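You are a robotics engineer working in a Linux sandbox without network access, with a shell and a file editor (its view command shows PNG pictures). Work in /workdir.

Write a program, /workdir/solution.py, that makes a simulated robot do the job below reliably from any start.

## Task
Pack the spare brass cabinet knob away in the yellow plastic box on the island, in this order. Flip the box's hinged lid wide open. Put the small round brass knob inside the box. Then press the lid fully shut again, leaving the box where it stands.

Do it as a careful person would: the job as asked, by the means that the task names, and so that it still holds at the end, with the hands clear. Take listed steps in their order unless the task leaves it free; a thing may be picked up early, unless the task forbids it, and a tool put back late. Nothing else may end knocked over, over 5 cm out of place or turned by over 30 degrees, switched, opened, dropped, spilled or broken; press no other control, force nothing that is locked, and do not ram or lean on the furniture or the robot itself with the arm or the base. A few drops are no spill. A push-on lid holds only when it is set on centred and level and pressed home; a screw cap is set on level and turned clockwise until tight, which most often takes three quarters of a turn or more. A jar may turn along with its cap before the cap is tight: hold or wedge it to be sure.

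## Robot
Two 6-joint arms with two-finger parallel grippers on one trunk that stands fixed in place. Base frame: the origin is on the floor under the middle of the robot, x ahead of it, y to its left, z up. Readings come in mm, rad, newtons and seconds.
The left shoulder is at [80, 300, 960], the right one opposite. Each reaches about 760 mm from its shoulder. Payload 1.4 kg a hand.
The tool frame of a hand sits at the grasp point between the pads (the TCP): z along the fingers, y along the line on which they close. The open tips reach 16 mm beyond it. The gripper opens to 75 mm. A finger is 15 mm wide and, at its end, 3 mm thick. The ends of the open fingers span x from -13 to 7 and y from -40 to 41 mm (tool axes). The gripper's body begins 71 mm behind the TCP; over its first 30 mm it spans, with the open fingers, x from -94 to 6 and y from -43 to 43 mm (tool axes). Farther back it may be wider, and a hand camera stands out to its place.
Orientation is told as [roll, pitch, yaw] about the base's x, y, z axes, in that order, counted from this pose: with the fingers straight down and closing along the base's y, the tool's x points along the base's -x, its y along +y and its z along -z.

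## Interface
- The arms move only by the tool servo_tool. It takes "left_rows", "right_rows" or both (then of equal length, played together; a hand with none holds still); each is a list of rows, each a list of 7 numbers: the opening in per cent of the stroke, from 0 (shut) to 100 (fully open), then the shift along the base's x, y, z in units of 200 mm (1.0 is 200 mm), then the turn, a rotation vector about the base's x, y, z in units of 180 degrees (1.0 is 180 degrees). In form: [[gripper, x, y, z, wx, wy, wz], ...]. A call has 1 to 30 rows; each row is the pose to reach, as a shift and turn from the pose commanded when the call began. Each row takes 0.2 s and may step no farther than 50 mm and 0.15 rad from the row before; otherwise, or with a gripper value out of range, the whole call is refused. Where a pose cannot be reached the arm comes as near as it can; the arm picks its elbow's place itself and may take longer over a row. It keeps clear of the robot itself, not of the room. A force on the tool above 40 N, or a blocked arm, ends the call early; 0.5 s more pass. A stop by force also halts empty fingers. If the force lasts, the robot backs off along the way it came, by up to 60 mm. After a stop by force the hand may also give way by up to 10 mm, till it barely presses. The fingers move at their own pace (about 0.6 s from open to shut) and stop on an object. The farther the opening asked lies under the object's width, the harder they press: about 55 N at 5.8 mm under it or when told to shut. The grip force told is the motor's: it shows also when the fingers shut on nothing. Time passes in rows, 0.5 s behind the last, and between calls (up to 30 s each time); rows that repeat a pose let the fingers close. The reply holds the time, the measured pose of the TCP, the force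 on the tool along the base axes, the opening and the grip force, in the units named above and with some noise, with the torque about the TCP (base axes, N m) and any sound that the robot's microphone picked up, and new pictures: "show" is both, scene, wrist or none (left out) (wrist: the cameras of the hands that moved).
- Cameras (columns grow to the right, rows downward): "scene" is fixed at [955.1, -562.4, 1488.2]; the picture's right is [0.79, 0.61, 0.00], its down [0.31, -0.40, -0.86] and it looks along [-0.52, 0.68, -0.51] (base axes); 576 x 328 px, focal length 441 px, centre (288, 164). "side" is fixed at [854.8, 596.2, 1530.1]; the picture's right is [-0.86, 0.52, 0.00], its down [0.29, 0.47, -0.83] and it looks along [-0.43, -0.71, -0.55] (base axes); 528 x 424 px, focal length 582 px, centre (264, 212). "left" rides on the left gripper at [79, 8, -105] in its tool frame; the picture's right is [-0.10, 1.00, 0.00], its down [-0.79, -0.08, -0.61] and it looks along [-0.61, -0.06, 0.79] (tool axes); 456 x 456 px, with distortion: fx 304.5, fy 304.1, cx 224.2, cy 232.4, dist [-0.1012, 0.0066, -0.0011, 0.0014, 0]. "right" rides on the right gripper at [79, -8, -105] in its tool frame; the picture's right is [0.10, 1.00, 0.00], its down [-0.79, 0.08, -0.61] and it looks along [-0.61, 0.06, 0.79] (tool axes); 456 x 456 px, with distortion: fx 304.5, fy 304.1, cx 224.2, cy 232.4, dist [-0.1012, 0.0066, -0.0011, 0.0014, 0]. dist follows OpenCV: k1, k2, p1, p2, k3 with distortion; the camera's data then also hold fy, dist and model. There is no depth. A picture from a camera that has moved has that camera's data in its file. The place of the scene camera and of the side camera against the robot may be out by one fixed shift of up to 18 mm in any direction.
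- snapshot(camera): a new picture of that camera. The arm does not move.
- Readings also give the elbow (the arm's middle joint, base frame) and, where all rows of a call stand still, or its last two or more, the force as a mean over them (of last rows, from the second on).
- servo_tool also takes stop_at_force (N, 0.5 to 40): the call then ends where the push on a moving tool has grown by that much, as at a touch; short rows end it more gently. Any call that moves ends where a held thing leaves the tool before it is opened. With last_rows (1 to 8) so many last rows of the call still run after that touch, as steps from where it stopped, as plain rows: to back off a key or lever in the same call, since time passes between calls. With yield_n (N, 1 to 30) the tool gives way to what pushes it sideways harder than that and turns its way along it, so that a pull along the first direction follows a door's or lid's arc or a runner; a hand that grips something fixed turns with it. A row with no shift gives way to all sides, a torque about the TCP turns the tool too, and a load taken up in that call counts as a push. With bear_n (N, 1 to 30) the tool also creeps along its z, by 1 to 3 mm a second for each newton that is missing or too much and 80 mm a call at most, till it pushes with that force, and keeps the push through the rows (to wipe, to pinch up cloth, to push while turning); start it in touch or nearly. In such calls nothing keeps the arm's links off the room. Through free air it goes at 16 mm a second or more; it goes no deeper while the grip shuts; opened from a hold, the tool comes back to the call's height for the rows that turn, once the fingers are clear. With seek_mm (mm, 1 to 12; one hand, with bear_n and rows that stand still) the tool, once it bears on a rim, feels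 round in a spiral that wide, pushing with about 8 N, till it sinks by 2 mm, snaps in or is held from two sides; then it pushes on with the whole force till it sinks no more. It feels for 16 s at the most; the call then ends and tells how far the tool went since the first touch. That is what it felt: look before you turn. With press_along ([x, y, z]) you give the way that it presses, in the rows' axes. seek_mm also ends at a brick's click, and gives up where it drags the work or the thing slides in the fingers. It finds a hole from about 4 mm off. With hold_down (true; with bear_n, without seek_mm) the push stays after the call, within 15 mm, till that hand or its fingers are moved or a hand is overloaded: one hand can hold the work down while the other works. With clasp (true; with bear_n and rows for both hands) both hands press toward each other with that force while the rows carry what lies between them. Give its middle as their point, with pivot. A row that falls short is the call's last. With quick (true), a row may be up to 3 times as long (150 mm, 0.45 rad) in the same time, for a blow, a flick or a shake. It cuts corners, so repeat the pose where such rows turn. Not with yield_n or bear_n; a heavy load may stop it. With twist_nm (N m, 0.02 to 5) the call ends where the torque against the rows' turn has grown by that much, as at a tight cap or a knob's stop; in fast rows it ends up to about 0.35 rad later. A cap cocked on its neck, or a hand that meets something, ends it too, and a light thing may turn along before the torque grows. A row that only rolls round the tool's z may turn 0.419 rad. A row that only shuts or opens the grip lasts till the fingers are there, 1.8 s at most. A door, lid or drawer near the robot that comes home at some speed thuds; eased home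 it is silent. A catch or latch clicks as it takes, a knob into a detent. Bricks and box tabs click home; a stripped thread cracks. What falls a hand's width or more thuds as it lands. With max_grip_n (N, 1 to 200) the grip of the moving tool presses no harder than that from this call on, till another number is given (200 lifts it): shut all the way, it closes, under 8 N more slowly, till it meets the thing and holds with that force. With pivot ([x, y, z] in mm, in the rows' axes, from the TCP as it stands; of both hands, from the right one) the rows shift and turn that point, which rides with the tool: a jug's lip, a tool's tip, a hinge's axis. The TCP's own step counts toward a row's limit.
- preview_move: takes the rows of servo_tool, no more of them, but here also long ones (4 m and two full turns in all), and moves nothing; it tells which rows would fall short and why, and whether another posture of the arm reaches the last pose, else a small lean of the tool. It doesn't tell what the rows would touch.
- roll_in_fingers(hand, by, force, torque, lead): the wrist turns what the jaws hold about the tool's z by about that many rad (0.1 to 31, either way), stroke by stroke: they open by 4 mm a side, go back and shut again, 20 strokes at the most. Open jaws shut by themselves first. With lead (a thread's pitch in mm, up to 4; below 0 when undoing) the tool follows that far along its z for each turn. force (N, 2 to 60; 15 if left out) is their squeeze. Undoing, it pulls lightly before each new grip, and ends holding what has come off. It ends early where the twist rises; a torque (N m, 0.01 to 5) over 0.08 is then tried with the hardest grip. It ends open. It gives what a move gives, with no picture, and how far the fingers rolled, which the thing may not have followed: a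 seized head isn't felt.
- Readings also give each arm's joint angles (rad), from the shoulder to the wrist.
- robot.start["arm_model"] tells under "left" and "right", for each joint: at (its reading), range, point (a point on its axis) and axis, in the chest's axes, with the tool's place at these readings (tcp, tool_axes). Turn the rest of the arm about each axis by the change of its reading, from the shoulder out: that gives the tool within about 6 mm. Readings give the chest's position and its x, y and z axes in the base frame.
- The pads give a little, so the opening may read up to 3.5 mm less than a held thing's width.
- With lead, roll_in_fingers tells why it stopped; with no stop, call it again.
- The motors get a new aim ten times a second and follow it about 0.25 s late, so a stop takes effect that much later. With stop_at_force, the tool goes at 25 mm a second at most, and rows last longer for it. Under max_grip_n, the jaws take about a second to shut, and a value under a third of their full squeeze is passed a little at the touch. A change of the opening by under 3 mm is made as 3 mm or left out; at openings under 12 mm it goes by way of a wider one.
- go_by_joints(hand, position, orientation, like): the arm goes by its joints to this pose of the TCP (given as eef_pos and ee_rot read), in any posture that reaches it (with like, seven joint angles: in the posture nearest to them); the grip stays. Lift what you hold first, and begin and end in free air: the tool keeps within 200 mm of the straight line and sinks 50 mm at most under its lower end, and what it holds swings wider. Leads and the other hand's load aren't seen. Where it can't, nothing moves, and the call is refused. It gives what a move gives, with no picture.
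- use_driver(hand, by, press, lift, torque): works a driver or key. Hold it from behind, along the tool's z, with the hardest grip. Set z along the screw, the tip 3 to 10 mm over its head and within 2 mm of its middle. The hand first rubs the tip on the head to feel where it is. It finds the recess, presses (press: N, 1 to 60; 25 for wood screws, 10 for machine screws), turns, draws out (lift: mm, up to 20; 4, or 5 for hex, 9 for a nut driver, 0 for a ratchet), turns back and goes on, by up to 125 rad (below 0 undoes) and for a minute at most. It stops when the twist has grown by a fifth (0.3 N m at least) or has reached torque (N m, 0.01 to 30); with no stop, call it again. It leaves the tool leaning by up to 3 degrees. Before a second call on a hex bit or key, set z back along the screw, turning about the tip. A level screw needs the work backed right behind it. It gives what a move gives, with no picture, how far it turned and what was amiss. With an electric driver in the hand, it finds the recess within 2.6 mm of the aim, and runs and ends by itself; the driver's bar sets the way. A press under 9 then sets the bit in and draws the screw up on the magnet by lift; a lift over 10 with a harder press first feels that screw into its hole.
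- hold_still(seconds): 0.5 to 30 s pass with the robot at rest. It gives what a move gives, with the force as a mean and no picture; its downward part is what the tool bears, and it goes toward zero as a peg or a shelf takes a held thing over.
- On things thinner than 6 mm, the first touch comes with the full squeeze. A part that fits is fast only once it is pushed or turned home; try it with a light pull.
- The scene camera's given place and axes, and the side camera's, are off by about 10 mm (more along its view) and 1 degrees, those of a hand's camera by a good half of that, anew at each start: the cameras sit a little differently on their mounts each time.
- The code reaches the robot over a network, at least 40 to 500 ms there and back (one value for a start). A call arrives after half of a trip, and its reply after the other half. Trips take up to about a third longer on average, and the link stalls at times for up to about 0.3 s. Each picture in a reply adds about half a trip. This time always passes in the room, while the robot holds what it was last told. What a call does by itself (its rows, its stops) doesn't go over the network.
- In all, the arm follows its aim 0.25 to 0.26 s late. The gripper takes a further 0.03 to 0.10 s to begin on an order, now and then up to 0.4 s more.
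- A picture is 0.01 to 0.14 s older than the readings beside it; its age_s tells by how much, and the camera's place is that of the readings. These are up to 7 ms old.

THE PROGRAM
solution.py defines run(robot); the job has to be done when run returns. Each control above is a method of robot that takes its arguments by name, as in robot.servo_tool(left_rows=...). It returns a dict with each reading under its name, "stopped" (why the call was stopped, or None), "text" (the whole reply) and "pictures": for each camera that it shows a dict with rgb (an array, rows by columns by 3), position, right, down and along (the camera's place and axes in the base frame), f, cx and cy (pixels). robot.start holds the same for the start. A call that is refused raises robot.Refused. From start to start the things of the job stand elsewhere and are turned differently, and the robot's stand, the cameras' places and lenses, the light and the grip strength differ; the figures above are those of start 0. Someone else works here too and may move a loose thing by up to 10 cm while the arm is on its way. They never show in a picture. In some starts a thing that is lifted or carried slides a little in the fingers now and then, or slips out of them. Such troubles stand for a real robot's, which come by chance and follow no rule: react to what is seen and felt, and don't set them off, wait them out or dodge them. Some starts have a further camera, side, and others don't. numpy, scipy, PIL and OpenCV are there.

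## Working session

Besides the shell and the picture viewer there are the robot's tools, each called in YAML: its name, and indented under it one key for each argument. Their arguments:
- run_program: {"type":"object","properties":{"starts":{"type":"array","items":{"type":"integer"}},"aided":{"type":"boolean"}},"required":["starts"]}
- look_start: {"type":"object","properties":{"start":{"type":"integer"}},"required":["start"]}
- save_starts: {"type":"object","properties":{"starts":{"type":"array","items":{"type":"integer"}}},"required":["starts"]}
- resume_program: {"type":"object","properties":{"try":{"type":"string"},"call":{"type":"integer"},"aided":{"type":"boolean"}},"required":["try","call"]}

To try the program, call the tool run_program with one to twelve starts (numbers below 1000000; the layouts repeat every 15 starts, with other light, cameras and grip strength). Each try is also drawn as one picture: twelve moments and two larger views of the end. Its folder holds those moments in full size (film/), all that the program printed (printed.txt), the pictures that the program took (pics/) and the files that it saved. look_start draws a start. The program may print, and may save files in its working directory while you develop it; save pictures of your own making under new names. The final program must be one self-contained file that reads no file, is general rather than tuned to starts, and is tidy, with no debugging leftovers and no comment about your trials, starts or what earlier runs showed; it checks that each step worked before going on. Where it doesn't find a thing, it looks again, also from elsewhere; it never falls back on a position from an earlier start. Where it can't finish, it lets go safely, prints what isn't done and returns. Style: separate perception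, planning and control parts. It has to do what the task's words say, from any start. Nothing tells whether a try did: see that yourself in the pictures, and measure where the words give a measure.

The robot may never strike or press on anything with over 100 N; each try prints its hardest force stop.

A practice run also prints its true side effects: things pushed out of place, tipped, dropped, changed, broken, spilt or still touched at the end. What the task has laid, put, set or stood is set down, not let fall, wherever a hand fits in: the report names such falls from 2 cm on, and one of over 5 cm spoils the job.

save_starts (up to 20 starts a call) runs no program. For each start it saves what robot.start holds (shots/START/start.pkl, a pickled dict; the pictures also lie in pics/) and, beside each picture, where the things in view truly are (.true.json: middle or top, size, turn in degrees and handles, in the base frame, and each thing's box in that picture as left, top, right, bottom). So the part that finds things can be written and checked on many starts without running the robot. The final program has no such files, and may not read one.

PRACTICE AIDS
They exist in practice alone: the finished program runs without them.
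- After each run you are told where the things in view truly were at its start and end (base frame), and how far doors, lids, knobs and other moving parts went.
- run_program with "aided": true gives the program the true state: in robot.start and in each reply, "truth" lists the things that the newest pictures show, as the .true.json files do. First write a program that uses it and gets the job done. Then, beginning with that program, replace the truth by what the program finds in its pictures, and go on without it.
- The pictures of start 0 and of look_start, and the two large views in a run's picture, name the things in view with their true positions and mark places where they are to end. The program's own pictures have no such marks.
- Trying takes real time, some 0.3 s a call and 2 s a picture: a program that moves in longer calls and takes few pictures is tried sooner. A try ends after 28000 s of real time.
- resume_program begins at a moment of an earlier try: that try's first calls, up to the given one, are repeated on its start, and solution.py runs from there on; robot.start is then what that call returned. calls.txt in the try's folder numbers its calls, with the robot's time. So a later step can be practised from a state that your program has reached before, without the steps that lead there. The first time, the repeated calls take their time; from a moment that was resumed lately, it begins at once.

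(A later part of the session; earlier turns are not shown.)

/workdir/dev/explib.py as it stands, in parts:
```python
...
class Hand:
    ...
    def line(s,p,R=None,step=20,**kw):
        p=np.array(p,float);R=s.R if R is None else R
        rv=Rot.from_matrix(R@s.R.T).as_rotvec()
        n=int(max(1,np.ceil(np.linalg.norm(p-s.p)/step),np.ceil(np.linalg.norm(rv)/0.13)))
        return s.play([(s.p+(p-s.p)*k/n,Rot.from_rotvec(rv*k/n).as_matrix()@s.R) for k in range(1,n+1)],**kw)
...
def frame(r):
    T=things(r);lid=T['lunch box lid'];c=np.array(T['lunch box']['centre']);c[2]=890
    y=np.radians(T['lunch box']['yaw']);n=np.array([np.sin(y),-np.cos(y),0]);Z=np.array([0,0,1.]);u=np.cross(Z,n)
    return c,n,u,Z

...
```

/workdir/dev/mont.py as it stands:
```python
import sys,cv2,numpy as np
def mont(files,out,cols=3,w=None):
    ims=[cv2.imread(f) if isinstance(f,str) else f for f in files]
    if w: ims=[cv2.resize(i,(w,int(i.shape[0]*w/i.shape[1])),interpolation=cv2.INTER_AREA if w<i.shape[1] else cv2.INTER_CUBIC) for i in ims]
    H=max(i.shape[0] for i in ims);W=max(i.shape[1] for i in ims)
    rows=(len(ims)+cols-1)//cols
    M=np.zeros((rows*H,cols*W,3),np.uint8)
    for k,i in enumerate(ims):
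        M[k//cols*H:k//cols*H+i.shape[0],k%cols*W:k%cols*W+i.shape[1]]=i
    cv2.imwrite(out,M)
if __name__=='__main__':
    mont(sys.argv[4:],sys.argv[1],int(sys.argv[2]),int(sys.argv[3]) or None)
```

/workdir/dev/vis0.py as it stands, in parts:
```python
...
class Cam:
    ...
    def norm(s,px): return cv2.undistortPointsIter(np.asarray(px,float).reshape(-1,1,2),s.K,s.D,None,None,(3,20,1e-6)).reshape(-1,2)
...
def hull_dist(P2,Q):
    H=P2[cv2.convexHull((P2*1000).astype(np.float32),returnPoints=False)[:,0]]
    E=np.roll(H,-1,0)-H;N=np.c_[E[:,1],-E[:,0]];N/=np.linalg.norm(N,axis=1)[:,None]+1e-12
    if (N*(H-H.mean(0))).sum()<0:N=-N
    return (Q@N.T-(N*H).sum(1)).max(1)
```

View /workdir/dev/m.png

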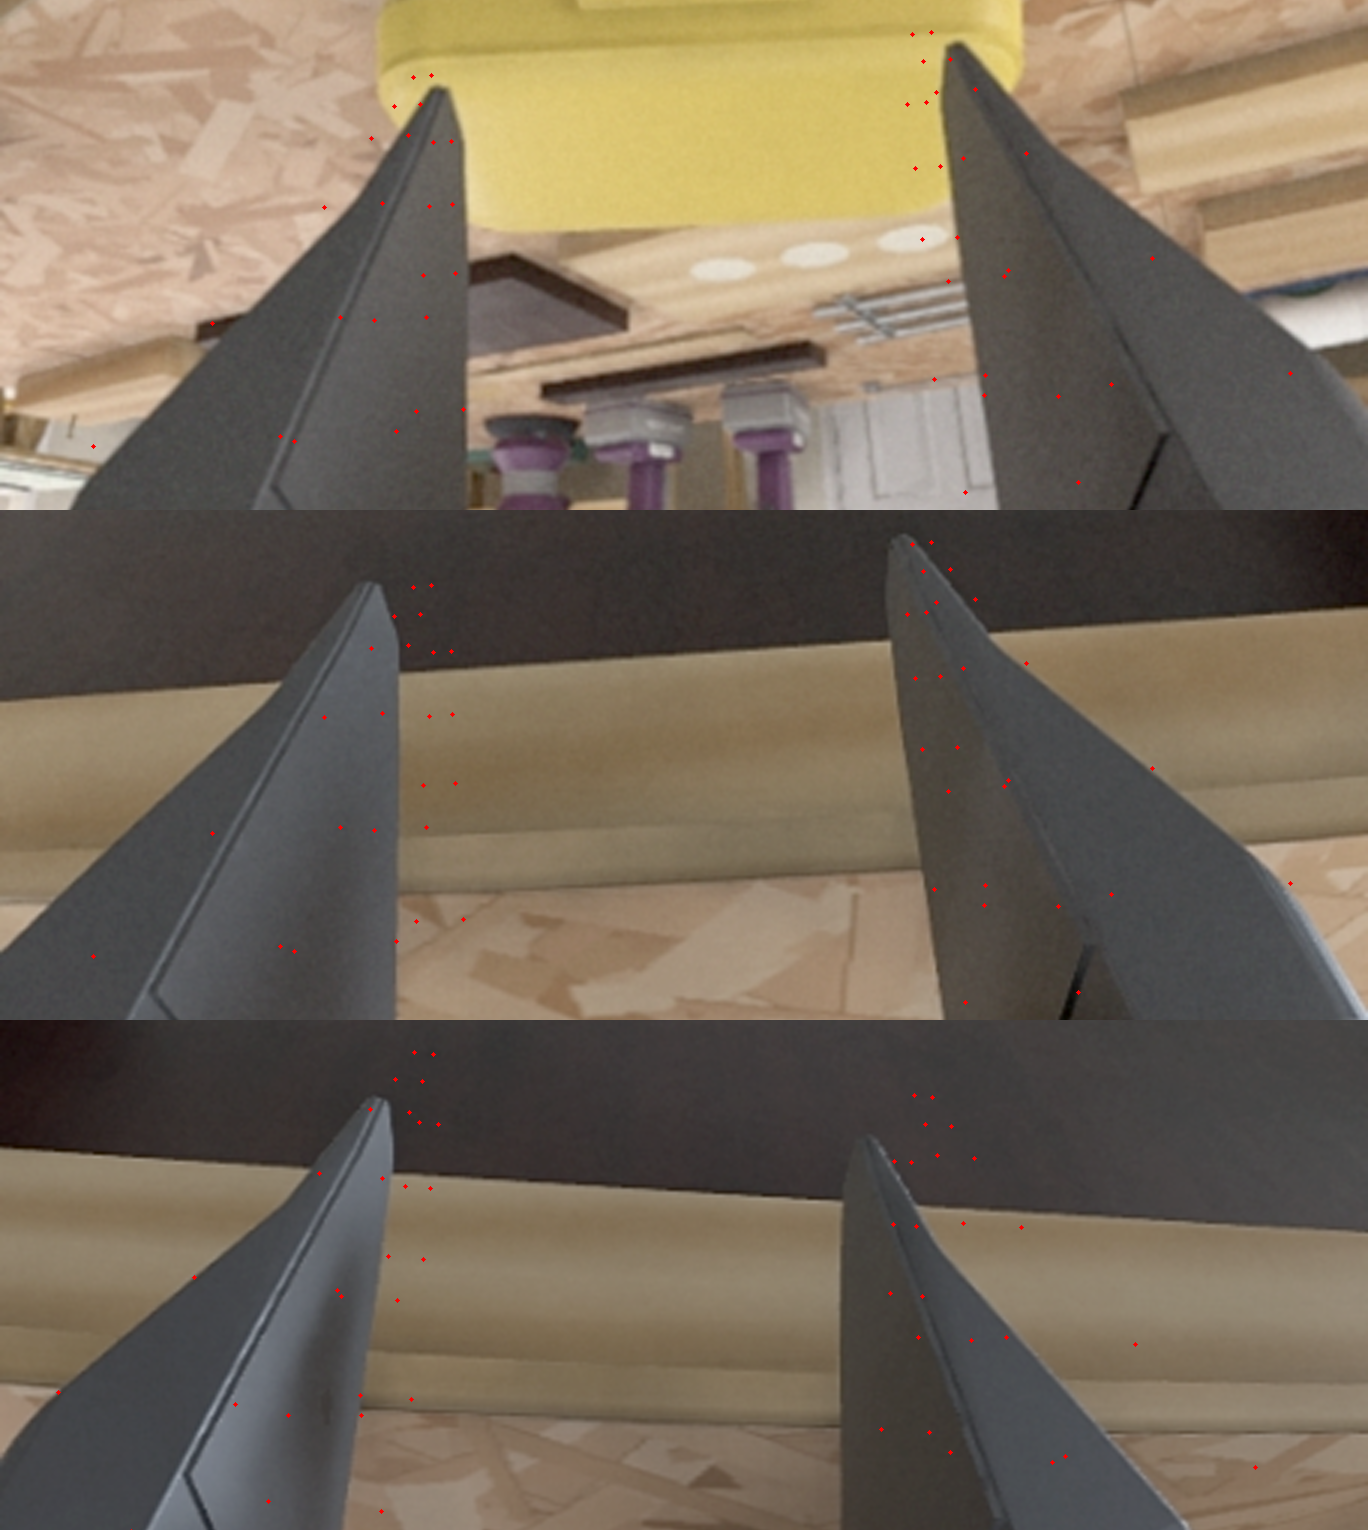

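```bash
cd /workdir; cat > dev/per.py <<'EOF'
import cv2
import numpy as np
from scipy.ndimage import gaussian_filter, map_coordinates
from scipy.spatial.transform import Rotation as Rot


def unit(v):
    return v / np.maximum(np.linalg.norm(v, axis=-1, keepdims=True), 1e-12)


def turn(rotvec):
    return Rot.from_rotvec(rotvec).as_matrix()


class Pose:
    """A rigid placement: points map as R @ x + p."""

    def __init__(self, R=np.eye(3), p=(0, 0, 0)):
        self.R, self.p = np.array(R, float), np.array(p, float)

    def __matmul__(self, other):
        if isinstance(other, Pose):
            return Pose(self.R @ other.R, self.R @ other.p + self.p)
        return np.asarray(other, float) @ self.R.T + self.p

    def inv(self):
        return Pose(self.R.T, -self.R.T @ self.p)

    def shifted(self, d):
        return Pose(self.R, self.p + d)


# Box frame: origin under the middle, x toward the lip, y along the hinge, z up.
HALF_DEPTH, HALF_LENGTH, CORNER, SEAM_Z = 69.1, 105.0, 24.7, 44.7
HINGE = np.array([-71.0, 0.0, 44.0])
BASE_PROFILE = [(0, 10.9), (2, 6.8), (6, 5.2), (25, 2.5), (43.5, 0)]
LID_PROFILE = [(45.5, 0), (64, 2), (67, 2.4), (69.2, 3.4), (71.6, 5.6), (75, 13.2), (76, 26.7), (76.4, 37)]


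def ring(z, inset, n=9):
    r = max(CORNER - 0.15 * inset, 2)
    t = np.linspace(0, np.pi / 2, n)
    return np.vstack([np.c_[sx * (HALF_DEPTH - inset - r) + r * np.cos(t + k * np.pi / 2),
                            sy * (HALF_LENGTH - inset - r) + r * np.sin(t + k * np.pi / 2), np.full(n, z)]
                      for k, (sx, sy) in enumerate([(1, 1), (-1, 1), (-1, -1), (1, -1)])])


def resample(loop, step):
    """Evenly spaced points on a closed polygon, and the polygon's direction at each."""
    loop = np.vstack([loop, loop[:1]])
    s = np.r_[0, np.cumsum(np.linalg.norm(np.diff(loop, axis=0), axis=1))]
    t = np.arange(0, s[-1], step)
    k = np.searchsorted(s, t, side="right") - 1
    d = unit(loop[k + 1] - loop[k])
    return loop[k] + d * (t - s[k])[:, None], d


BASE = np.vstack([ring(*level) for level in BASE_PROFILE])
LID = np.vstack([ring(*level) for level in LID_PROFILE])
SEAM, SEAM_DIR = resample(ring(SEAM_Z, 0, 13), 3.5)


def lid_pose(angle):
    R = turn([0, -angle, 0])
    return Pose(R, HINGE - R @ HINGE)


class Picture:
    """A picture with its lens, its place and the colour maps that the finders use."""

    def __init__(self, data):
        self.rgb = np.asarray(data["rgb"])
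        axes = np.array([data["right"], data["down"], data["along"]], float).T
        self.place = Pose(Rot.from_matrix(axes).as_matrix(), data["position"])
        self.f = np.array([data["f"], data.get("fy", data["f"])], float)
        self.centre = np.array([data["cx"], data["cy"]], float) - 0.5
        self.dist = np.array(data.get("dist", np.zeros(5)), float)
        self.size = np.array(self.rgb.shape[1::-1])
        self.colour = cv2.GaussianBlur(self.rgb.astype(np.float32), (0, 0), 0.6)
        r, g, b = np.moveaxis(cv2.GaussianBlur(self.colour, (0, 0), 0.6) + 6, -1, 0)
        self.yellow = (g - b - 1.5 * np.maximum(r - g, 0) - 2 * np.maximum(g - r, 0)) / np.maximum(r, g)
        self.chroma = np.stack([np.log(r / g), np.log(b / g), np.log(g)], -1)
        self.light = np.log(self.colour[..., :2].mean(-1) + 8)
        self.hidden = np.zeros(self.rgb.shape[:2], np.uint8)

    def pixels(self, points):
        """Pixels of points given in the camera's frame."""
        u = np.clip(points[..., :2] / np.maximum(points[..., 2:], 5), -20, 20)
        k1, k2, p1, p2 = self.dist[:4]
        x, y = u[..., 0], u[..., 1]
        r2 = np.minimum(x * x + y * y, 2.5)
        d = np.stack([2 * p1 * x * y + p2 * (r2 + 2 * x * x), p1 * (r2 + 2 * y * y) + 2 * p2 * x * y], -1)
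        return (u * (1 + k1 * r2 + k2 * r2 * r2)[..., None] + d) * self.f + self.centre

    def rays(self, pixels):
        """Directions, with unit depth in the camera's frame, of pixels."""
        pixels = np.asarray(pixels, float)
        u = np.concatenate([(pixels - self.centre) / self.f, np.ones(pixels.shape[:-1] + (1,))], -1)
        for _ in range(6):
            u[..., :2] += (pixels - self.pixels(u * 100)) / self.f
        return u

    def sample(self, image, pixels):
        """Values of a map at pixels; NaN outside the picture and behind the gripper."""
        if image.ndim == 3:
            return np.stack([self.sample(image[..., k], pixels) for k in range(image.shape[2])], -1)
        at = [pixels[..., 1], pixels[..., 0]]
        values = map_coordinates(image, at, order=1, cval=np.nan)
        return np.where(map_coordinates(self.hidden, at, order=0) > 0, np.nan, values)

    def fill(self, *outlines):
        mask = np.zeros(self.rgb.shape[:2], np.uint8)
        for outline in outlines:
            cv2.fillPoly(mask, [np.round(outline).astype(np.int32)], 1)
        return mask


def grow(mask, px):
    kernel = cv2.getStructuringElement(cv2.MORPH_ELLIPSE, (2 * abs(int(px)) + 1,) * 2)
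    return (cv2.dilate if px > 0 else cv2.erode)(mask.astype(np.uint8), kernel) > 0


def likeness(pic, inside, outside):
    """For each pixel, the chance that its colour is one of those inside rather than outside."""
    shape = (32, 32, 8)
    cell = (pic.chroma - [-0.3, -2.4, 2.0]) / [1.0, 2.8, 3.7] * shape
    cell = np.clip(cell, 0, np.array(shape) - 1)
    index = np.ravel_multi_index(np.moveaxis(np.round(cell).astype(int), -1, 0), shape)
    a, b = (gaussian_filter(np.bincount(index[m], minlength=np.prod(shape)).reshape(shape) / max(m.sum(), 1), 0.9)
            for m in (inside, outside))
    return map_coordinates((a + 1e-7) / (a + b + 3e-7), np.moveaxis(cell, -1, 0), order=1)


def outline(pic, seen, body, spacing=4):
    """Points and directions, in the body's frame, along the outline of a convex body."""
    X = seen @ body
    body, X = body[X[:, 2] > 8], X[X[:, 2] > 8]
    if len(X) < 4:
        return np.zeros((0, 3)), np.zeros((0, 3))
    hull = cv2.convexHull((1000 * X[:, :2] / X[:, 2:]).astype(np.float32), returnPoints=False)[:, 0]
    return resample(body[hull], spacing * max(np.median(X[:, 2]), 80) / pic.f[0])


def search_lines(pic, X, D, reach):
    """Pixel lines across the edges through points X with directions D (camera frame)."""
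    p = pic.pixels(X)
    t = unit(pic.pixels(X + 0.5 * D) - p)
    normal = np.c_[t[:, 1], -t[:, 0]]
    steps = np.arange(-reach - 4, reach + 4.01, 0.5)
    return p[:, None] + normal[:, None] * steps[None, :, None], normal


def find_borders(pic, chance, X, D, reach):
    """Where the box's colour ends on each search line: pixels, and which lines have such a place."""
    lines, normal = search_lines(pic, X, D, reach)
    c = pic.sample(chance, lines)
    total = np.pad(np.cumsum(np.nan_to_num(c, nan=0.5), 1), ((0, 0), (1, 0)))
    step = (total[:, 8:-9] - total[:, :-17] - total[:, 17:] + total[:, 9:-8]) / 8
    at = (step - 0.2 * np.abs(np.linspace(-1, 1, step.shape[1]))).argmax(1)
    row = np.arange(len(X))
    near = pic.sample(pic.colour, lines[row[:, None], at[:, None] + np.arange(17)])
    inner, outer = near[:, 1:4].mean(1), near[:, -4:-1].mean(1)
    d = (inner - outer)[:, None]
    share = np.clip(((near[:, 2:-2] - outer[:, None]) * d).sum(2) / ((d * d).sum(2) + 1e-6), 0, 1)
    found = lines[row, at + 8] + normal * (0.5 * share.sum(1) - 3.25)[:, None]
    return found, (step[row, at] > 0.5) & np.isfinite(found).all(1), np.isfinite(c[:, c.shape[1] // 2])


def find_dark_line(pic, chance, X, D, reach):
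    """Where a thin dark line on the box crosses each search line."""
    lines, normal = search_lines(pic, X, D, reach)
    light, c = pic.sample(pic.light, lines), pic.sample(chance, lines)
    depth = np.minimum(light[:, 2:-14], light[:, 14:-2]) - light[:, 8:-8]
    depth = np.nan_to_num(depth * (np.minimum(c[:, :-16], c[:, 16:]) > 0.4))
    at = (depth * (1 - 0.4 * np.abs(np.linspace(-1, 1, depth.shape[1])))).argmax(1)
    row = np.arange(len(X))
    a, b, c = (light[row, at + k] for k in (7, 8, 9))
    found = lines[row, at + 8] + normal * np.clip(0.25 * (a - c) / np.maximum(a + c - 2 * b, 1e-6), -0.5, 0.5)[:, None]
    return found, (depth[row, at] > 0.05) & np.isfinite(found).all(1)


class Fit:
    def __init__(self, pose, angle, support, count, spread):
        self.pose, self.angle, self.support, self.count, self.spread = pose, angle, support, count, spread


def box_edges(pic, seen, angle, reach):
    """Matches the box's outline and seam with the picture: model points, directions, on-lid flags and rays."""
    shut = abs(angle) < 0.01
    parts = [(Pose(), np.vstack([BASE, LID]))] if shut else [(Pose(), BASE), (lid_pose(angle), LID)]
    rims = [outline(pic, seen @ place, body) for place, body in parts]
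    masks = [pic.fill(pic.pixels(seen @ place @ rim[0])) if len(rim[0]) else pic.fill() for (place, _), rim in zip(parts, rims)]
    whole, free = np.maximum.reduce(masks), pic.hidden == 0
    inside = grow(whole, -min(reach, 6) - 1) & (pic.yellow > (0.1 if reach > 6 else 0.0)) & free
    outside = grow(whole, reach + 40) & ~grow(whole, min(reach, 8) + 1) & (pic.yellow < 0.16) & free
    if inside.sum() < 30:
        return None
    chance = likeness(pic, inside, outside)
    matches, tried = [], 0
    for k, ((place, _), (P, D)) in enumerate(zip(parts, rims)):
        if not shut and len(P):
            keep = pic.sample(grow(masks[1 - k], 3).astype(float), pic.pixels(seen @ place @ P)) == 0
            P, D = P[keep], D[keep]
        if len(P):
            found, good, visible = find_borders(pic, chance, seen @ place @ P, D @ (seen @ place).R.T, reach)
            matches.append((P[good], D[good], np.full(good.sum(), k == 1), found[good]))
            tried += visible.sum()
    if shut and np.linalg.norm(seen.p) / pic.f[0] < 1.5:
        X = seen @ SEAM
        facing = -(unit(X) * (np.cross(SEAM_DIR, [0, 0, 1]) @ seen.R.T)).sum(1) > 0.25
        if facing.any():
            found, good = find_dark_line(pic, chance, X[facing], SEAM_DIR[facing] @ seen.R.T, reach)
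            good &= np.abs(SEAM[facing, 1]) > 40
            matches.append((SEAM[facing][good], SEAM_DIR[facing][good], np.zeros(good.sum(), bool), found[good]))
            tried += good.sum()
    if not matches:
        return None
    P, D, on_lid, found = (np.concatenate(part) for part in zip(*matches))
    return P, D, on_lid, pic.rays(found), tried


def fit_box(pic, guess, angle=0.0, shift=15.0, tilt=0.05, yaw=0.1, swing=0.0, reaches=(30, 18, 10, 6, 4, 3)):
    """Refines the box's pose (and, with swing, the lid's angle). shift, tilt, yaw, swing: how unsure the guess is."""
    sigma = np.array([shift, shift, shift, tilt, tilt, yaw, max(swing, 1e-6)])
    x, start, fit = np.zeros(7), pic.place.inv() @ guess, None

    def seen(x):
        return start @ Pose(turn(x[3:6]), x[:3])

    def misses(x):
        lid = lid_pose(angle + x[6])
        X = seen(x) @ np.where(on_lid[:, None], lid @ P, P)
        plane = np.cross(X, np.where(on_lid[:, None], D @ lid.R.T, D) @ seen(x).R.T)
        return pic.f[0] * (plane * rays).sum(1) / np.linalg.norm(plane[:, :2], axis=1)

    for reach in reaches:
        edges = box_edges(pic, seen(x), angle + x[6], reach)
        if edges is None or len(edges[0]) < 12:
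            return None
        P, D, on_lid, rays, tried = edges
        for scale in np.array([1, 0.6, 0.4, 0.25, 0.2]) * reach:
            r = misses(x)
            J = np.stack([(misses(x + 1e-3 * d) - r) / 1e-3 for d in np.diag(sigma)], 1)
            w = 0.5 / (1 + (r / scale) ** 2) ** 2 / max(scale, 0.8) ** 2
            H = J.T @ (J * w[:, None]) + np.eye(7)
            x -= sigma * np.linalg.solve(H, J.T @ (w * r) + x / sigma)
        count = int((np.abs(misses(x)) < 1.2).sum())
        fit = Fit(pic.place @ seen(x), angle + x[6], count / max(tried, 1), count, sigma * np.sqrt(np.diag(np.linalg.inv(H))))
    return fit
EOF
cat > dev/vt.py <<'EOF'
import sys,json,glob,pickle,time;sys.path.insert(0,'dev')
from per import *
import per
from mont import mont
np.set_printoptions(suppress=True,precision=2,linewidth=200)
def load(path):
    c=json.load(open(path.replace('.png','.json')));c['rgb']=cv2.imread(path)[...,::-1].copy();return Picture(c)
def tpose(c,yaw): return Pose(turn([0,0,np.radians(yaw-90)]),[c[0],c[1],890])
def draw(pic,pose,angle=0,k=1.,im=None,col=(0,0,255)):
    if im is None: im=cv2.resize(pic.rgb[...,::-1],None,fx=k,fy=k,interpolation=cv2.INTER_CUBIC)
    seen=pic.place.inv()@pose
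    for pl,b in ((Pose(),per.BASE),(lid_pose(angle),per.LID)):
        for p in pic.pixels(seen@pl@outline(pic,seen@pl,b,7)[0]): cv2.circle(im,tuple(((p+.5)*k-.5).round().astype(int).tolist()),1,col,-1)
    p=pic.pixels(seen@lid_pose(angle)@np.array([[72,0,50.]]))[0];cv2.circle(im,tuple(((p+.5)*k-.5).round().astype(int).tolist()),4,(255,0,0),1)
    return im
EOF
cat > dev/t3.py <<'EOF'
from vt import *
V=[(f'runs/003_start13/pics/00{i}_left.png',tpose([591,82],-117)) for i in range(2,10)]+[(f,tpose([515,65],-163)) for f in sorted(glob.glob('runs/010_start6/pics/*.png'))[4:]]
out=[];ims=[]
for f,g in V:
    pic=load(f)
    if '010' in f[:9]: pic.hidden=pic.fill(np.array([[205,200],[235,200],[330,370],[456,400],[456,456],[0,456],[0,400],[105,370]]))
    else: pic.hidden=pic.fill(np.array([[135,200],[160,200],[165,400],[310,400],[308,185],[330,185],[456,290],[456,456],[0,456],[0,330]]))
    t=time.time();F=fit_box(pic,g)
    if F is None: print(f,None);continue
    d=g.inv()@F.pose;print(f[-14:],round(F.support,2),F.count,d.p,np.degrees(Rot.from_matrix(d.R).as_rotvec()),F.spread[:3],np.degrees(F.spread[3:6]),round(time.time()-t,2))
    out.append((pic,F.pose));ims.append(draw(pic,F.pose)[:330])
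pickle.dump(out,open('dev/views.pkl','wb'));mont(ims,'dev/m.png',6,330)
EOF
python3 dev/t3.py
```

```text
s/002_left.png 0.99 150 [ 0.3  -2.31  1.8 ] [-0.78 -0.31 -1.8 ] [0.57 0.4  0.36] [0.39 0.2  0.54] 0.36
s/003_left.png 0.95 161 [ 0.01 -2.68  1.59] [-1.04 -0.27 -1.63] [0.35 0.3  0.21] [0.33 0.15 0.54] 0.35
s/004_left.png 0.99 157 [-0.11 -2.36  2.3 ] [-1.15  0.04 -1.32] [0.34 0.22 0.15] [0.23 0.14 0.51] 0.36
s/005_left.png 0.93 137 [-0.72 -5.72  3.86] [-1.32  1.3  -1.25] [0.3  0.17 0.49] [0.15 0.51 0.68] 0.34
s/006_left.png 0.98 166 [-4.5   0.35  9.62] [-1.02  0.21 -0.82] [0.81 0.55 0.44] [0.23 0.23 0.43] 0.36
s/007_left.png 0.96 176 [-2.22 -3.08  9.71] [-1.54  0.1   0.27] [0.56 0.51 0.33] [0.21 0.17 0.35] 0.37
s/008_left.png 0.98 169 [-3.87 -0.63 11.17] [-1.18  0.03 -0.51] [0.49 0.44 0.61] [0.41 0.33 0.27] 0.38
s/009_left.png 0.91 155 [-2.67 -4.74  7.3 ] [-1.47 -0.05 -0.72] [0.32 0.22 0.33] [0.23 0.35 0.2 ] 0.38
s/003_left.png 0.83 177 [-8.08  1.15 18.62] [-0.9  2.2 -0.1] [0.45 0.35 0.31] [0.13 0.26 0.26] 0.36
s/005_left.png 0.78 181 [-9.66  7.41 12.71] [-0.32  1.95  0.19] [0.49 0.4  0.22] [0.11 0.17 0.33] 0.36
s/006_left.png 0.88 208 [-10.2    8.73   9.37] [ 0.07  2.19 -1.03] [0.63 0.32 0.12] [0.09 0.12 0.55] 0.36
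s/007_left.png 0.94 223 [-11.88  12.89   2.27] [ 0.94  1.99 -1.12] [0.22 0.37 0.16] [0.09 0.13 0.14] 0.36
s/008_left.png 0.94 227 [-7.03 12.85  8.77] [ 0.08  2.24 -1.15] [0.29 0.24 0.15] [0.07 0.15 0.22] 0.37
s/010_left.png 0.93 194 [-3.79 12.47  6.37] [ 0.53  1.62 -1.  ] [0.35 0.32 0.27] [0.15 0.18 0.24] 0.36
s/011_left.png 0.93 227 [-0.76 11.65  9.43] [-0.41  1.61 -1.23] [0.33 0.18 0.14] [0.1  0.12 0.29] 0.37
s/012_left.png 0.99 197 [3.96 9.26 7.92] [-0.15  1.06 -0.99] [0.27 0.17 0.18] [0.18 0.13 0.28] 0.37
s/013_left.png 0.99 208 [ 2.72 10.59  6.67] [ 0.68  0.85 -1.04] [0.27 0.23 0.25] [0.22 0.16 0.2 ] 0.37
s/015_left.png 0.9 169 [ 1.89 11.66  2.99] [ 1.39  0.85 -0.34] [0.25 0.27 0.29] [0.27 0.37 0.19] 0.37
s/016_left.png 0.82 144 [ 1.43 14.47 -0.46] [2.26 0.97 0.11] [0.31 0.28 0.38] [0.3  0.36 0.14] 0.35
/019_right.png 0.81 167 [11.76 -5.53 16.96] [-1.4  -3.39 -0.87] [0.27 0.4  0.29] [0.15 0.24 0.16] 0.36
/020_right.png 0.75 167 [12.32 -4.26 17.82] [-1.62 -3.48 -0.49] [0.27 0.45 0.19] [0.12 0.16 0.21] 0.35
/021_right.png 0.84 186 [ 4.15 -0.75 20.56] [-1.43 -2.57 -0.34] [0.26 0.38 0.19] [0.09 0.16 0.2 ] 0.34
/023_right.png 0.6 125 [11.99 -1.47  8.98] [-2.06  4.98 -2.  ] [0.86 0.38 0.28] [0.17 0.3  0.43] 0.35
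/024_right.png 0.64 104 [ 3.23  7.71 12.84] [-1.06  0.12 -0.91] [0.58 0.31 0.74] [0.21 0.77 0.7 ] 0.35
/025_right.png 0.65 136 [ 5.7   6.85 13.49] [-0.25 -2.18 -0.09] [0.28 0.29 0.34] [0.41 0.29 0.58] 0.35
/027_right.png 0.97 190 [10.55  4.09 12.6 ] [-0.43 -3.49 -0.54] [0.29 0.3  0.4 ] [0.36 0.25 0.21] 0.36
```

```bash
cd /workdir; cat > dev/t4.py <<'EOF'
from vt import *
from scipy.optimize import least_squares
from scipy.optimize._numdiff import approx_derivative
from scipy.sparse import lil_matrix
from vis0 import hull_dist
out=pickle.load(open('dev/views.pkl','rb'))
def setshape(w):
    per.HALF_DEPTH,per.CORNER,per.SEAM_Z=w[:3]
    bp=[(0,w[3]),(2,w[4]),(6,w[5]),(25,w[6]),(43.5,0)]
    lp=[(45.5,0),(w[7],w[8])]+list(zip(w[9:15],[5,8,12,18,27,40]))
    per.BASE=np.vstack([ring(*l) for l in bp]);per.LID=np.vstack([ring(*l) for l in lp]);return bp,lp
w=np.array([69.1,24.7,44.7,10.9,6.8,5.2,2.5,67,2.4,71,73,74.8,75.6,76,76.4]);w0=w.copy();n=len(w)
for rnd in range(3):
    setshape(w);per.SEAM,per.SEAM_DIR=resample(ring(per.SEAM_Z,0,13),3.5);V=[]
    for pic,pose in out:
        F=fit_box(pic,pose,reaches=(8,4,3));seen=pic.place.inv()@F.pose
        P,D,_,rays,_=box_edges(pic,seen,0,3);sm=np.abs(P[:,2]-per.SEAM_Z)<1e-6
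        R=ring(per.SEAM_Z,0,13);seg=np.array([np.argmin([np.linalg.norm(np.cross(p-R[i],unit(R[(i+1)%52]-R[i])))+1e3*((p-R[i])@(R[(i+1)%52]-p)<-1e-3) for i in range(52)]) for p in P[sm]],int)
        if F.support>0.7: V.append((seen,rays[~sm],rays[sm],seg))
    def res(x):
        setshape(x[:n]);B=np.vstack([per.BASE,per.LID]);R=ring(per.SEAM_Z,0,13);o=[(x[:n]-w0)*0.1]
        for k,(seen,q,sq,seg) in enumerate(V):
            xx=x[n+6*k:n+6*k+6];S=seen@Pose(turn(xx[3:]/100),xx[:3]);X=S@B
            o.append(hull_dist(X[:,:2]/X[:,2:],q[:,:2])*304);X=S@R;pl=np.cross(X[seg],X[(seg+1)%52]);o.append(304*(pl*sq).sum(1)/np.linalg.norm(pl[:,:2],axis=1));o.append(xx*0.02)
        return np.concatenate(o)
    x=np.r_[w,np.zeros(6*len(V))];m=[len(v[1])+len(v[2])+6 for v in V];S=lil_matrix((n+sum(m),len(x)),dtype=int);S[:,:n]=1;o=n
    for k,mm in enumerate(m): S[o:o+mm,n+6*k:n+6+6*k]=1;o+=mm
    r=least_squares(res,x,jac=lambda x:approx_derivative(res,x,method='2-point',abs_step=0.02,sparsity=S).toarray(),loss='cauchy',f_scale=0.6,max_nfev=20)
    w=r.x[:n];print(len(V),w,np.median(np.abs(r.fun)))
setshape(w);per.SEAM,per.SEAM_DIR=resample(ring(per.SEAM_Z,0,13),3.5)
out=[(pic,fit_box(pic,pose,reaches=(8,4,3)).pose) for pic,pose in out]
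def rect(k,org,ex,ey,W,H,s=5):
    pic,pose=out[k];a,b=np.meshgrid(np.arange(W*s)/s,np.arange(H*s)/s)
    px=pic.pixels((pic.place.inv()@pose)@(np.array(org)+a[...,None]*ex+b[...,None]*ey)).astype(np.float32)
    im=cv2.remap(pic.rgb[...,::-1],px[...,0],px[...,1],cv2.INTER_CUBIC)
    for i in range(0,W,10): im[:8,i*s]=0;im[-8:,i*s]=0
    for i in range(0,H,10): im[i*s,:8]=0;im[i*s,-8:]=0
    cv2.putText(im,str((pose.inv()@pic.place.p).round()),(10,25),0,0.6,(0,0,0));return im
E=np.eye(3)
ims=[rect(k,[69,-80,70],E[1],-E[2],160,60) for k in (2,14,15,16)]+[rect(k,[-69,-80,70],E[1],-E[2],160,60) for k in (23,25)]+[rect(10,[40,37,80],E[0],-E[2],160,80),rect(9,[40,37,80],E[0],-E[2],160,80)]
mont(ims,'dev/m.png',2)
EOF
time python3 dev/t4.py
```

```text
23 [68.98 25.32 44.62 12.69  6.79  5.17  2.59 68.05  2.59 70.77 72.65 74.07 75.28 75.27 75.32] 0.18797399680068783
24 [68.96 25.29 44.59 12.55  6.75  5.13  2.59 68.18  2.63 70.82 72.61 74.03 75.1  75.12 75.03] 0.19680413538022457
24 [68.95 25.32 44.56 12.49  6.72  5.12  2.59 68.04  2.58 70.75 72.61 74.01 75.06 75.08 75.05] 0.19549928604618927
real	0m29.394s
user	0m35.714s
sys	0m0.471s
```

View /workdir/dev/m.png

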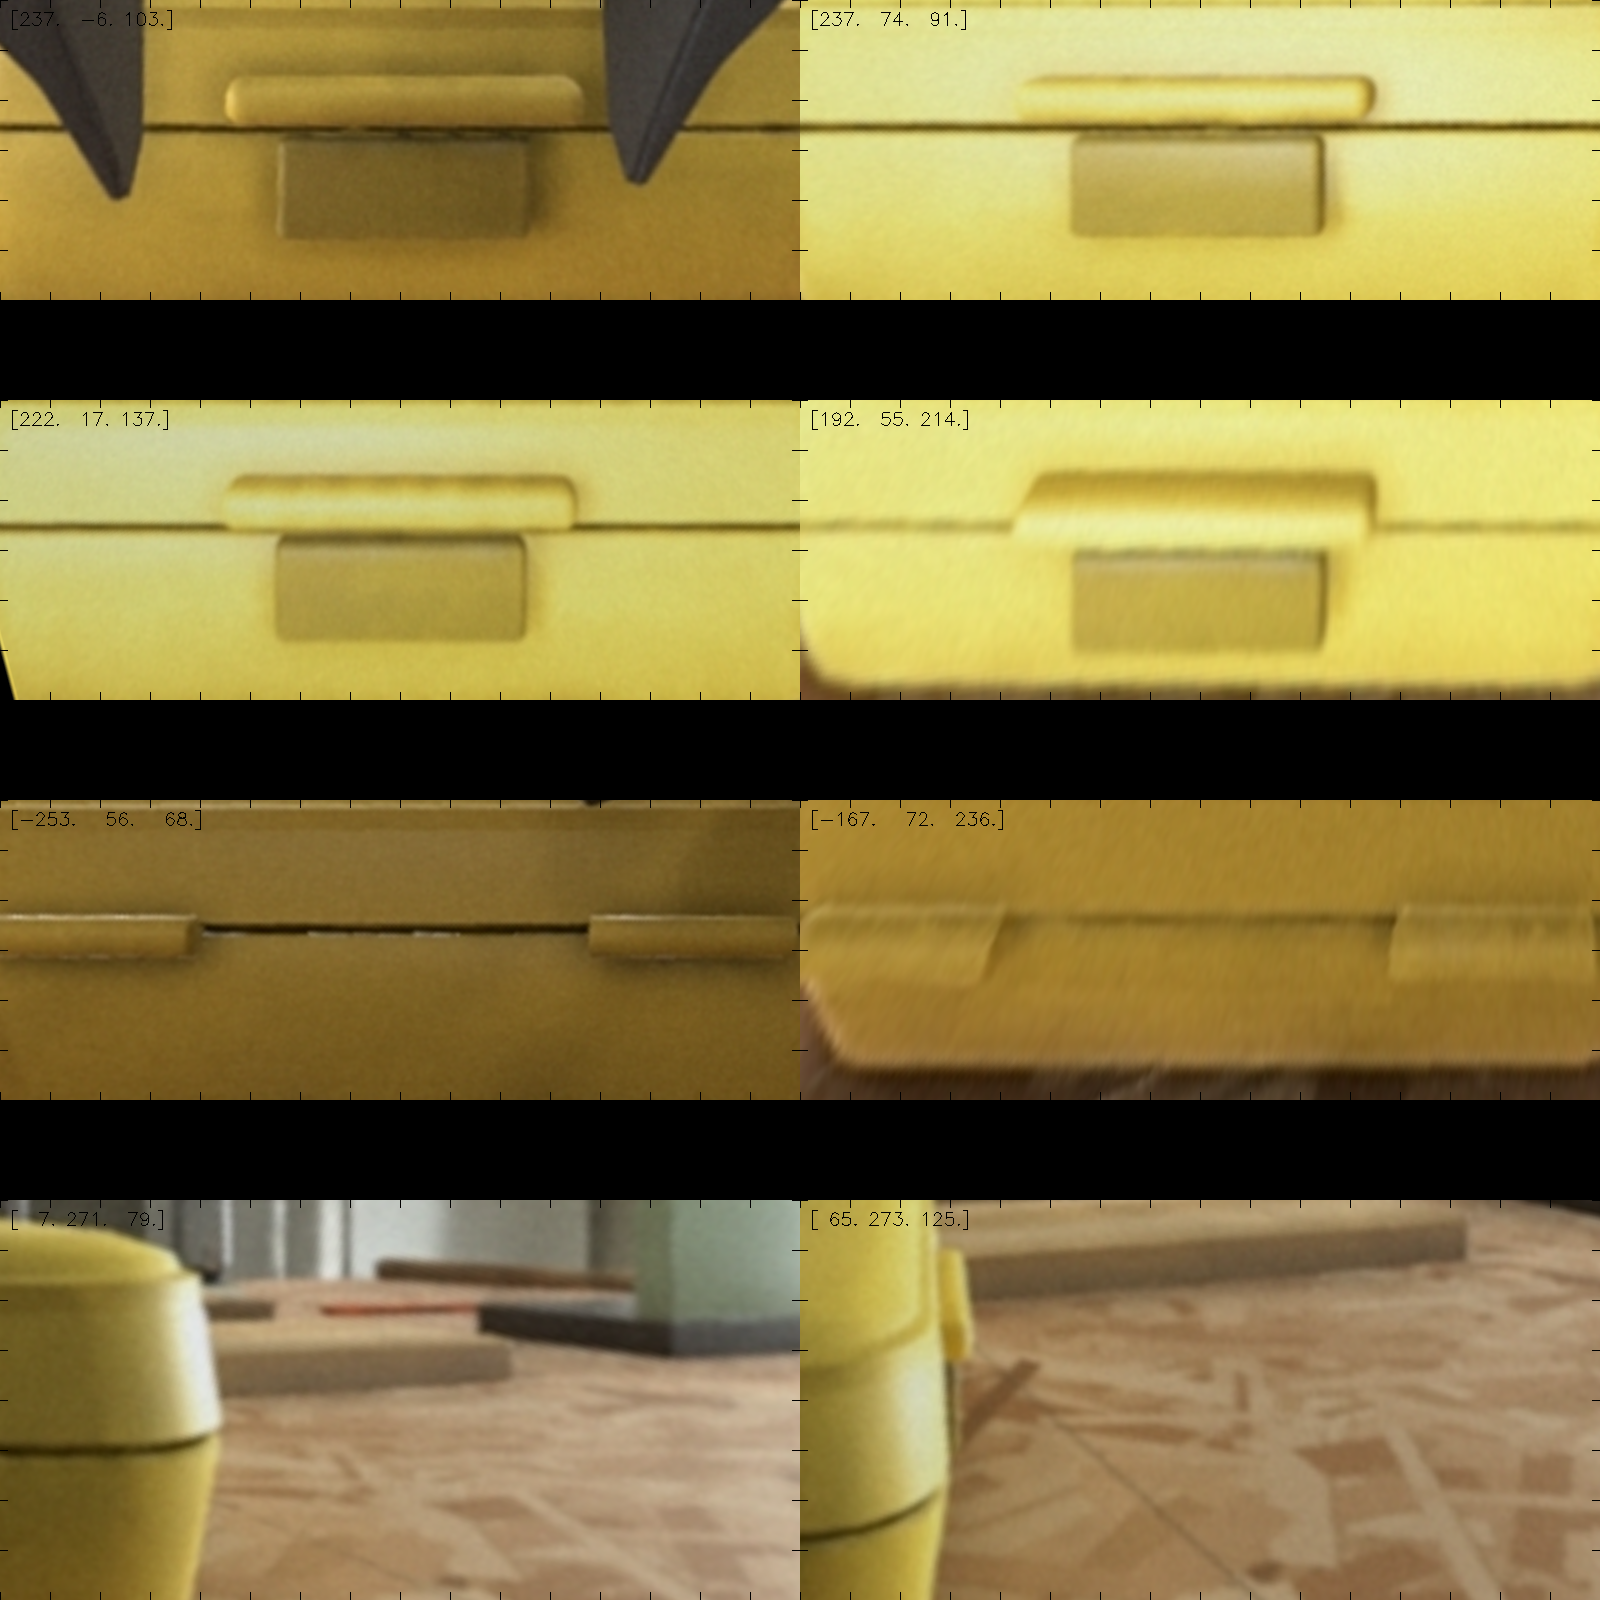

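```bash
cd /workdir; python3 - <<'EOF'
s=open('dev/per.py').read()
s=s.replace("69.1, 105.0, 24.7, 44.7","69.0, 105.0, 25.3, 44.6")
s=s.replace("[(0, 10.9), (2, 6.8), (6, 5.2), (25, 2.5), (43.5, 0)]","[(0, 12), (2, 6.7), (6, 5.1), (43.5, 0)]")
s=s.replace("[(45.5, 0), (64, 2), (67, 2.4), (69.2, 3.4), (71.6, 5.6), (75, 13.2), (76, 26.7), (76.4, 37)]","[(45.5, 0), (68, 2.6), (70.8, 5), (72.6, 8), (74, 12), (75.1, 18)]")
s+='''

# Tool frame: the outline of a finger as (x, distance from its pad, z).
FINGER_EDGE = np.array([(6.5, 20, -45), (6.5, 7, -12), (6.5, 2.6, 16), (6.5, 0, 16), (-7, 0, 16), (-60, 0, -35)], float)


def mount(side):
    """The hand camera's nominal place in the tool frame; side is +1 on the left hand, -1 on the right."""
    axes = np.array([[-0.097 * side, 0.995, 0], [-0.787, -0.077 * side, -0.612], [-0.609, -0.059 * side, 0.791]])
    return Pose(Rot.from_matrix(axes.T).as_matrix(), [79, 7.7 * side, -105])


def finger_edges(width):
    """Points and directions along the outlines of both fingers, in the tool frame."""
    P, D = resample(FINGER_EDGE, 1.0)
    n = int(np.linalg.norm(np.diff(FINGER_EDGE, axis=0), axis=1).sum())
    P, D = P[:n] + [0, width / 2, 0], D[:n]
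    return np.vstack([P, P * [1, -1, 1]]), np.vstack([D, D * [1, -1, 1]])


def find_mount(pics, side, width):
    """The camera's true place in the tool frame, from the outline of the fingers in its pictures."""
    pic, (P, D), nominal = pics[0], finger_edges(width), mount(side)
    gx, gy = (np.concatenate([cv2.Sobel(np.log(p.colour + 12), cv2.CV_32F, *d) / 8 for p in pics], -1) for d in ((1, 0), (0, 1)))
    X, D = nominal.inv() @ P, D @ nominal.R
    normal = search_lines(pic, X, D, 0)[1]
    sector = np.round(np.arctan2(normal[:, 1], normal[:, 0]) % np.pi / (np.pi / 12)).astype(int) % 12
    edge = np.stack([np.minimum(np.abs(gx * np.cos(a) + gy * np.sin(a)), 0.2).mean(-1) for a in np.arange(12) * np.pi / 12])

    def strength(maps, x):
        px = pic.pixels(X[None] + x[:, None, :3] + np.cross(x[:, None, 3:] / 300, X[None]))
        return map_coordinates(maps, [np.broadcast_to(sector, px.shape[:2]), px[..., 1], px[..., 0]], order=1).mean(1)

    best = np.zeros(6)
    for span, n, blur in ((18, 25, 1.5), (2.4, 9, 0.7), (0.6, 7, 0.5)):
        grid = np.stack(np.meshgrid(*[np.linspace(-span, span, n)] * 3), -1).reshape(-1, 3)
        maps = gaussian_filter(edge, (0, blur, blur))
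        for trial in (np.c_[grid, 0 * grid], np.linspace(-8, 8, 33)[:, None] * np.eye(6)[5]):
            best = (best + trial)[strength(maps, best + trial).argmax()]
    return nominal @ Pose(turn(best[3:] / 300), best[:3]).inv(), strength(edge, best[None])[0] / edge.mean()
'''
open('dev/per.py','w').write(s)
EOF
cat > dev/t5.py <<'EOF'
from vt import *
from scipy.optimize import minimize
S=[([load(f'runs/003_start13/pics/00{i}_left.png') for i in (2,6,9)],1)]+[([load(f'shots/{s}/pics/000_{h}.png')],sg) for s in range(10) for h,sg in (('left',1),('right',-1))]
for rnd in range(3):
    M=[]
    for pics,sg in S:
        t=time.time();m,q=find_mount(pics,sg,75.1);M.append((m,q));d=mount(sg).inv()@m
        if rnd==2:print(d.p,np.degrees(Rot.from_matrix(d.R).as_rotvec()),round(q,1),round(time.time()-t,1))
    # offsets along template
    P,D=finger_edges(75.1);off=[]
    for (pics,sg),(m,q) in zip(S,M):
        pic=pics[0];X=m.inv()@P;L,N=search_lines(pic,X,D@m.R,0);c=pic.sample(np.log(pic.colour+12),L);g=np.abs(c[:,2:]-c[:,:-2]).sum(2);i=g.argmax(1)
        o=(i-7)*0.5*X[:,2]/304;n=len(P)//2;off+= [o[:n],-o[n:]]
    o=np.median(off,0);E=per.FINGER_EDGE
    print(np.c_[P[:n],o][::9].T.round(1),np.mean([q for m,q in M]))
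    # refine
    maps=[cv2.GaussianBlur(np.hypot(*[cv2.Sobel(np.log(p[0].colour+12),cv2.CV_32F,*d)/8 for d in ((1,0),(0,1))]).clip(0,0.2).mean(-1),(0,0),0.8) for p,_ in S]
    def mk(w): return np.array([(6.5,w[0],-45),(6.5,w[1],w[2]),(6.5,w[3],16),(6.5,0,16),(w[4],0,w[6]),(w[5],0,-35)])
    def cost(w):
        E=mk(w);P=np.vstack([np.linspace(E[i],E[i+1],k) for i,k in enumerate((30,28,3,13,40))])+[0,37.55,0];P=np.vstack([P,P*[1,-1,1]])
        return -sum(p[0].sample(mp,p[0].pixels(m.inv()@P)).mean() for (p,_),(m,q),mp in zip(S,M,maps))
    r=minimize(cost,[E[0,1],E[1,1],E[1,2],E[2,1],E[4,0],E[5,0],E[4,2]],method='Powell');per.FINGER_EDGE=mk(r.x);print(r.x,r.fun)
print(np.mean([(mount(sg).inv()@m).p for (p,sg),(m,q) in zip(S,M)],0))
ims=[]
for (pics,sg),(m,q) in list(zip(S,M))[:8]:
    im=cv2.resize((255*(pics[0].rgb[...,::-1]/255)**0.7).astype(np.uint8),None,fx=2,fy=2,interpolation=cv2.INTER_CUBIC)
    for p in pics[0].pixels(m.inv()@finger_edges(75.1)[0])[::3]: cv2.circle(im,tuple((p*2+.5).round().astype(int).tolist()),1,(0,0,255),-1)
    ims.append(im[340:600,80:830])
mont(ims,'dev/m.png',2)
EOF
time python3 dev/t5.py
```

```text
[[  6.5   6.5   6.5   6.5   6.5   6.5   6.5   6.5   0.9  -7.8 -14.3 -20.8 -27.2 -33.7 -40.2 -46.7 -53.2]
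 [ 57.6  54.3  51.   47.7  44.5  43.1  41.7  40.3  37.6  37.6  37.6  37.6  37.6  37.6  37.6  37.6  37.6]
 [-45.  -36.6 -28.3 -19.9 -11.5  -2.6   6.3  15.2  16.   15.2   9.    2.8  -3.5  -9.7 -16.  -22.2 -28.4]
 [ -0.3  -0.2  -0.1   0.    0.2   0.2   0.2   0.7  -0.3  -0.2   0.    0.2   0.7   1.3   1.6   1.6  -0.2]] 5.330386998948167
[ 20.49   7.04 -12.52   1.88  -9.84 -44.33  16.75] -2.6109414
[[  6.5   6.5   6.5   6.5   6.5   6.5   6.5   6.5   0.5  -8.5 -14.1 -19.1 -24.1 -29.  -34.  -39. ]
 [ 58.   54.6  51.2  47.7  44.4  42.8  41.2  39.6  37.6  37.6  37.6  37.6  37.6  37.6  37.6  37.6]
 [-45.  -36.7 -28.4 -20.1 -11.7  -2.8   6.   14.9  16.3  16.7  10.4   2.9  -4.6 -12.1 -19.5 -27. ]
 [  0.    0.    0.    0.    0.2   0.    0.    0.2  -0.4   0.    0.2   0.   -0.2   0.    0.    0.2]] 7.816591714852545
[ 20.5    7.05 -12.59   1.88  -8.67 -44.35  18.63] -2.6660526
[-3.17 -2.53  7.2 ] [ 0.   -0.    0.57] 6.7 0.9
[-3.22 -6.39  1.2 ] [-0.    0.   -0.19] 8.8 0.7
[-1.33 -3.39 -2.2 ] [ 0.   -0.   -0.57] 7.0 0.7
[ 0.  -1.5 11.3] [0. 0. 0.] 8.8 0.8
[ 1.45 -4.32  1.1 ] [ 0.   -0.   -0.67] 8.4 0.7
[-3.24  4.27  4.5 ] [ 0.   -0.    0.57] 8.2 0.7
[ 1.29  1.5  -1.1 ] [-0.   -0.    0.19] 8.5 0.8
[ 6.   -0.55 11.5 ] [-0.    0.    0.48] 8.8 0.7
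[-4.31 -1.89  8.7 ] [ 0.    0.   -0.19] 8.0 0.7
[ 2.1  2.4 15.7] [0. 0. 0.] 8.4 0.7
[ 7.67 -6.74 -1.2 ] [ 0.   -0.   -0.29] 8.7 0.6
[ 1.7 -1.7  1.9] [-0.  -0.   0.1] 7.7 0.7
[ 1.23  6.41 -0.  ] [-0.    0.    0.67] 7.0 0.6
[ 4.59 -6.64  8.9 ] [0.   0.   0.76] 7.6 0.8
[-1.33 -6.79  3.3 ] [ 0.   -0.   -0.29] 7.8 0.7
[-1.3 -0.2 -7.5] [-0.    0.   -0.19] 6.8 0.7
[4.53 5.98 6.  ] [ 0.   -0.   -0.29] 7.2 0.7
[ 1.3 -2.8  5.4] [-0.   0.  -0.1] 8.9 0.8
[3.7  0.88 9.3 ] [ 0.   -0.   -0.29] 6.8 0.9
[-2.21 -7.27 -3.8 ] [ 0.    0.   -0.86] 8.6 0.7
[-1.51  4.49 10.3 ] [-0.   -0.    0.19] 7.9 0.6
[[  6.5   6.5   6.5   6.5   6.5   6.5   6.5   6.5   0.6  -8.3 -13.4 -18.4 -23.4 -28.4 -33.4 -38.3 -43.3]
 [ 58.1  54.6  51.2  47.7  44.4  42.8  41.2  39.6  37.6  37.6  37.6  37.6  37.6  37.6  37.6  37.6  37.6]
 [-45.  -36.7 -28.4 -20.1 -11.7  -2.8   6.   14.9  17.   18.6  11.5   4.   -3.5 -11.  -18.5 -26.  -33.5]
 [  0.    0.    0.    0.    0.1   0.    0.    0.   -0.2   0.2   0.1   0.    0.    0.    0.    0.    0. ]] 7.923954434223966
[ 20.52   7.05 -12.56   1.87  -8.66 -44.44  18.8 ] -2.6825676
[ 0.66 -1.27  4.31]
real	0m52.140s
user	0m45.310s
sys	0m6.643s
```

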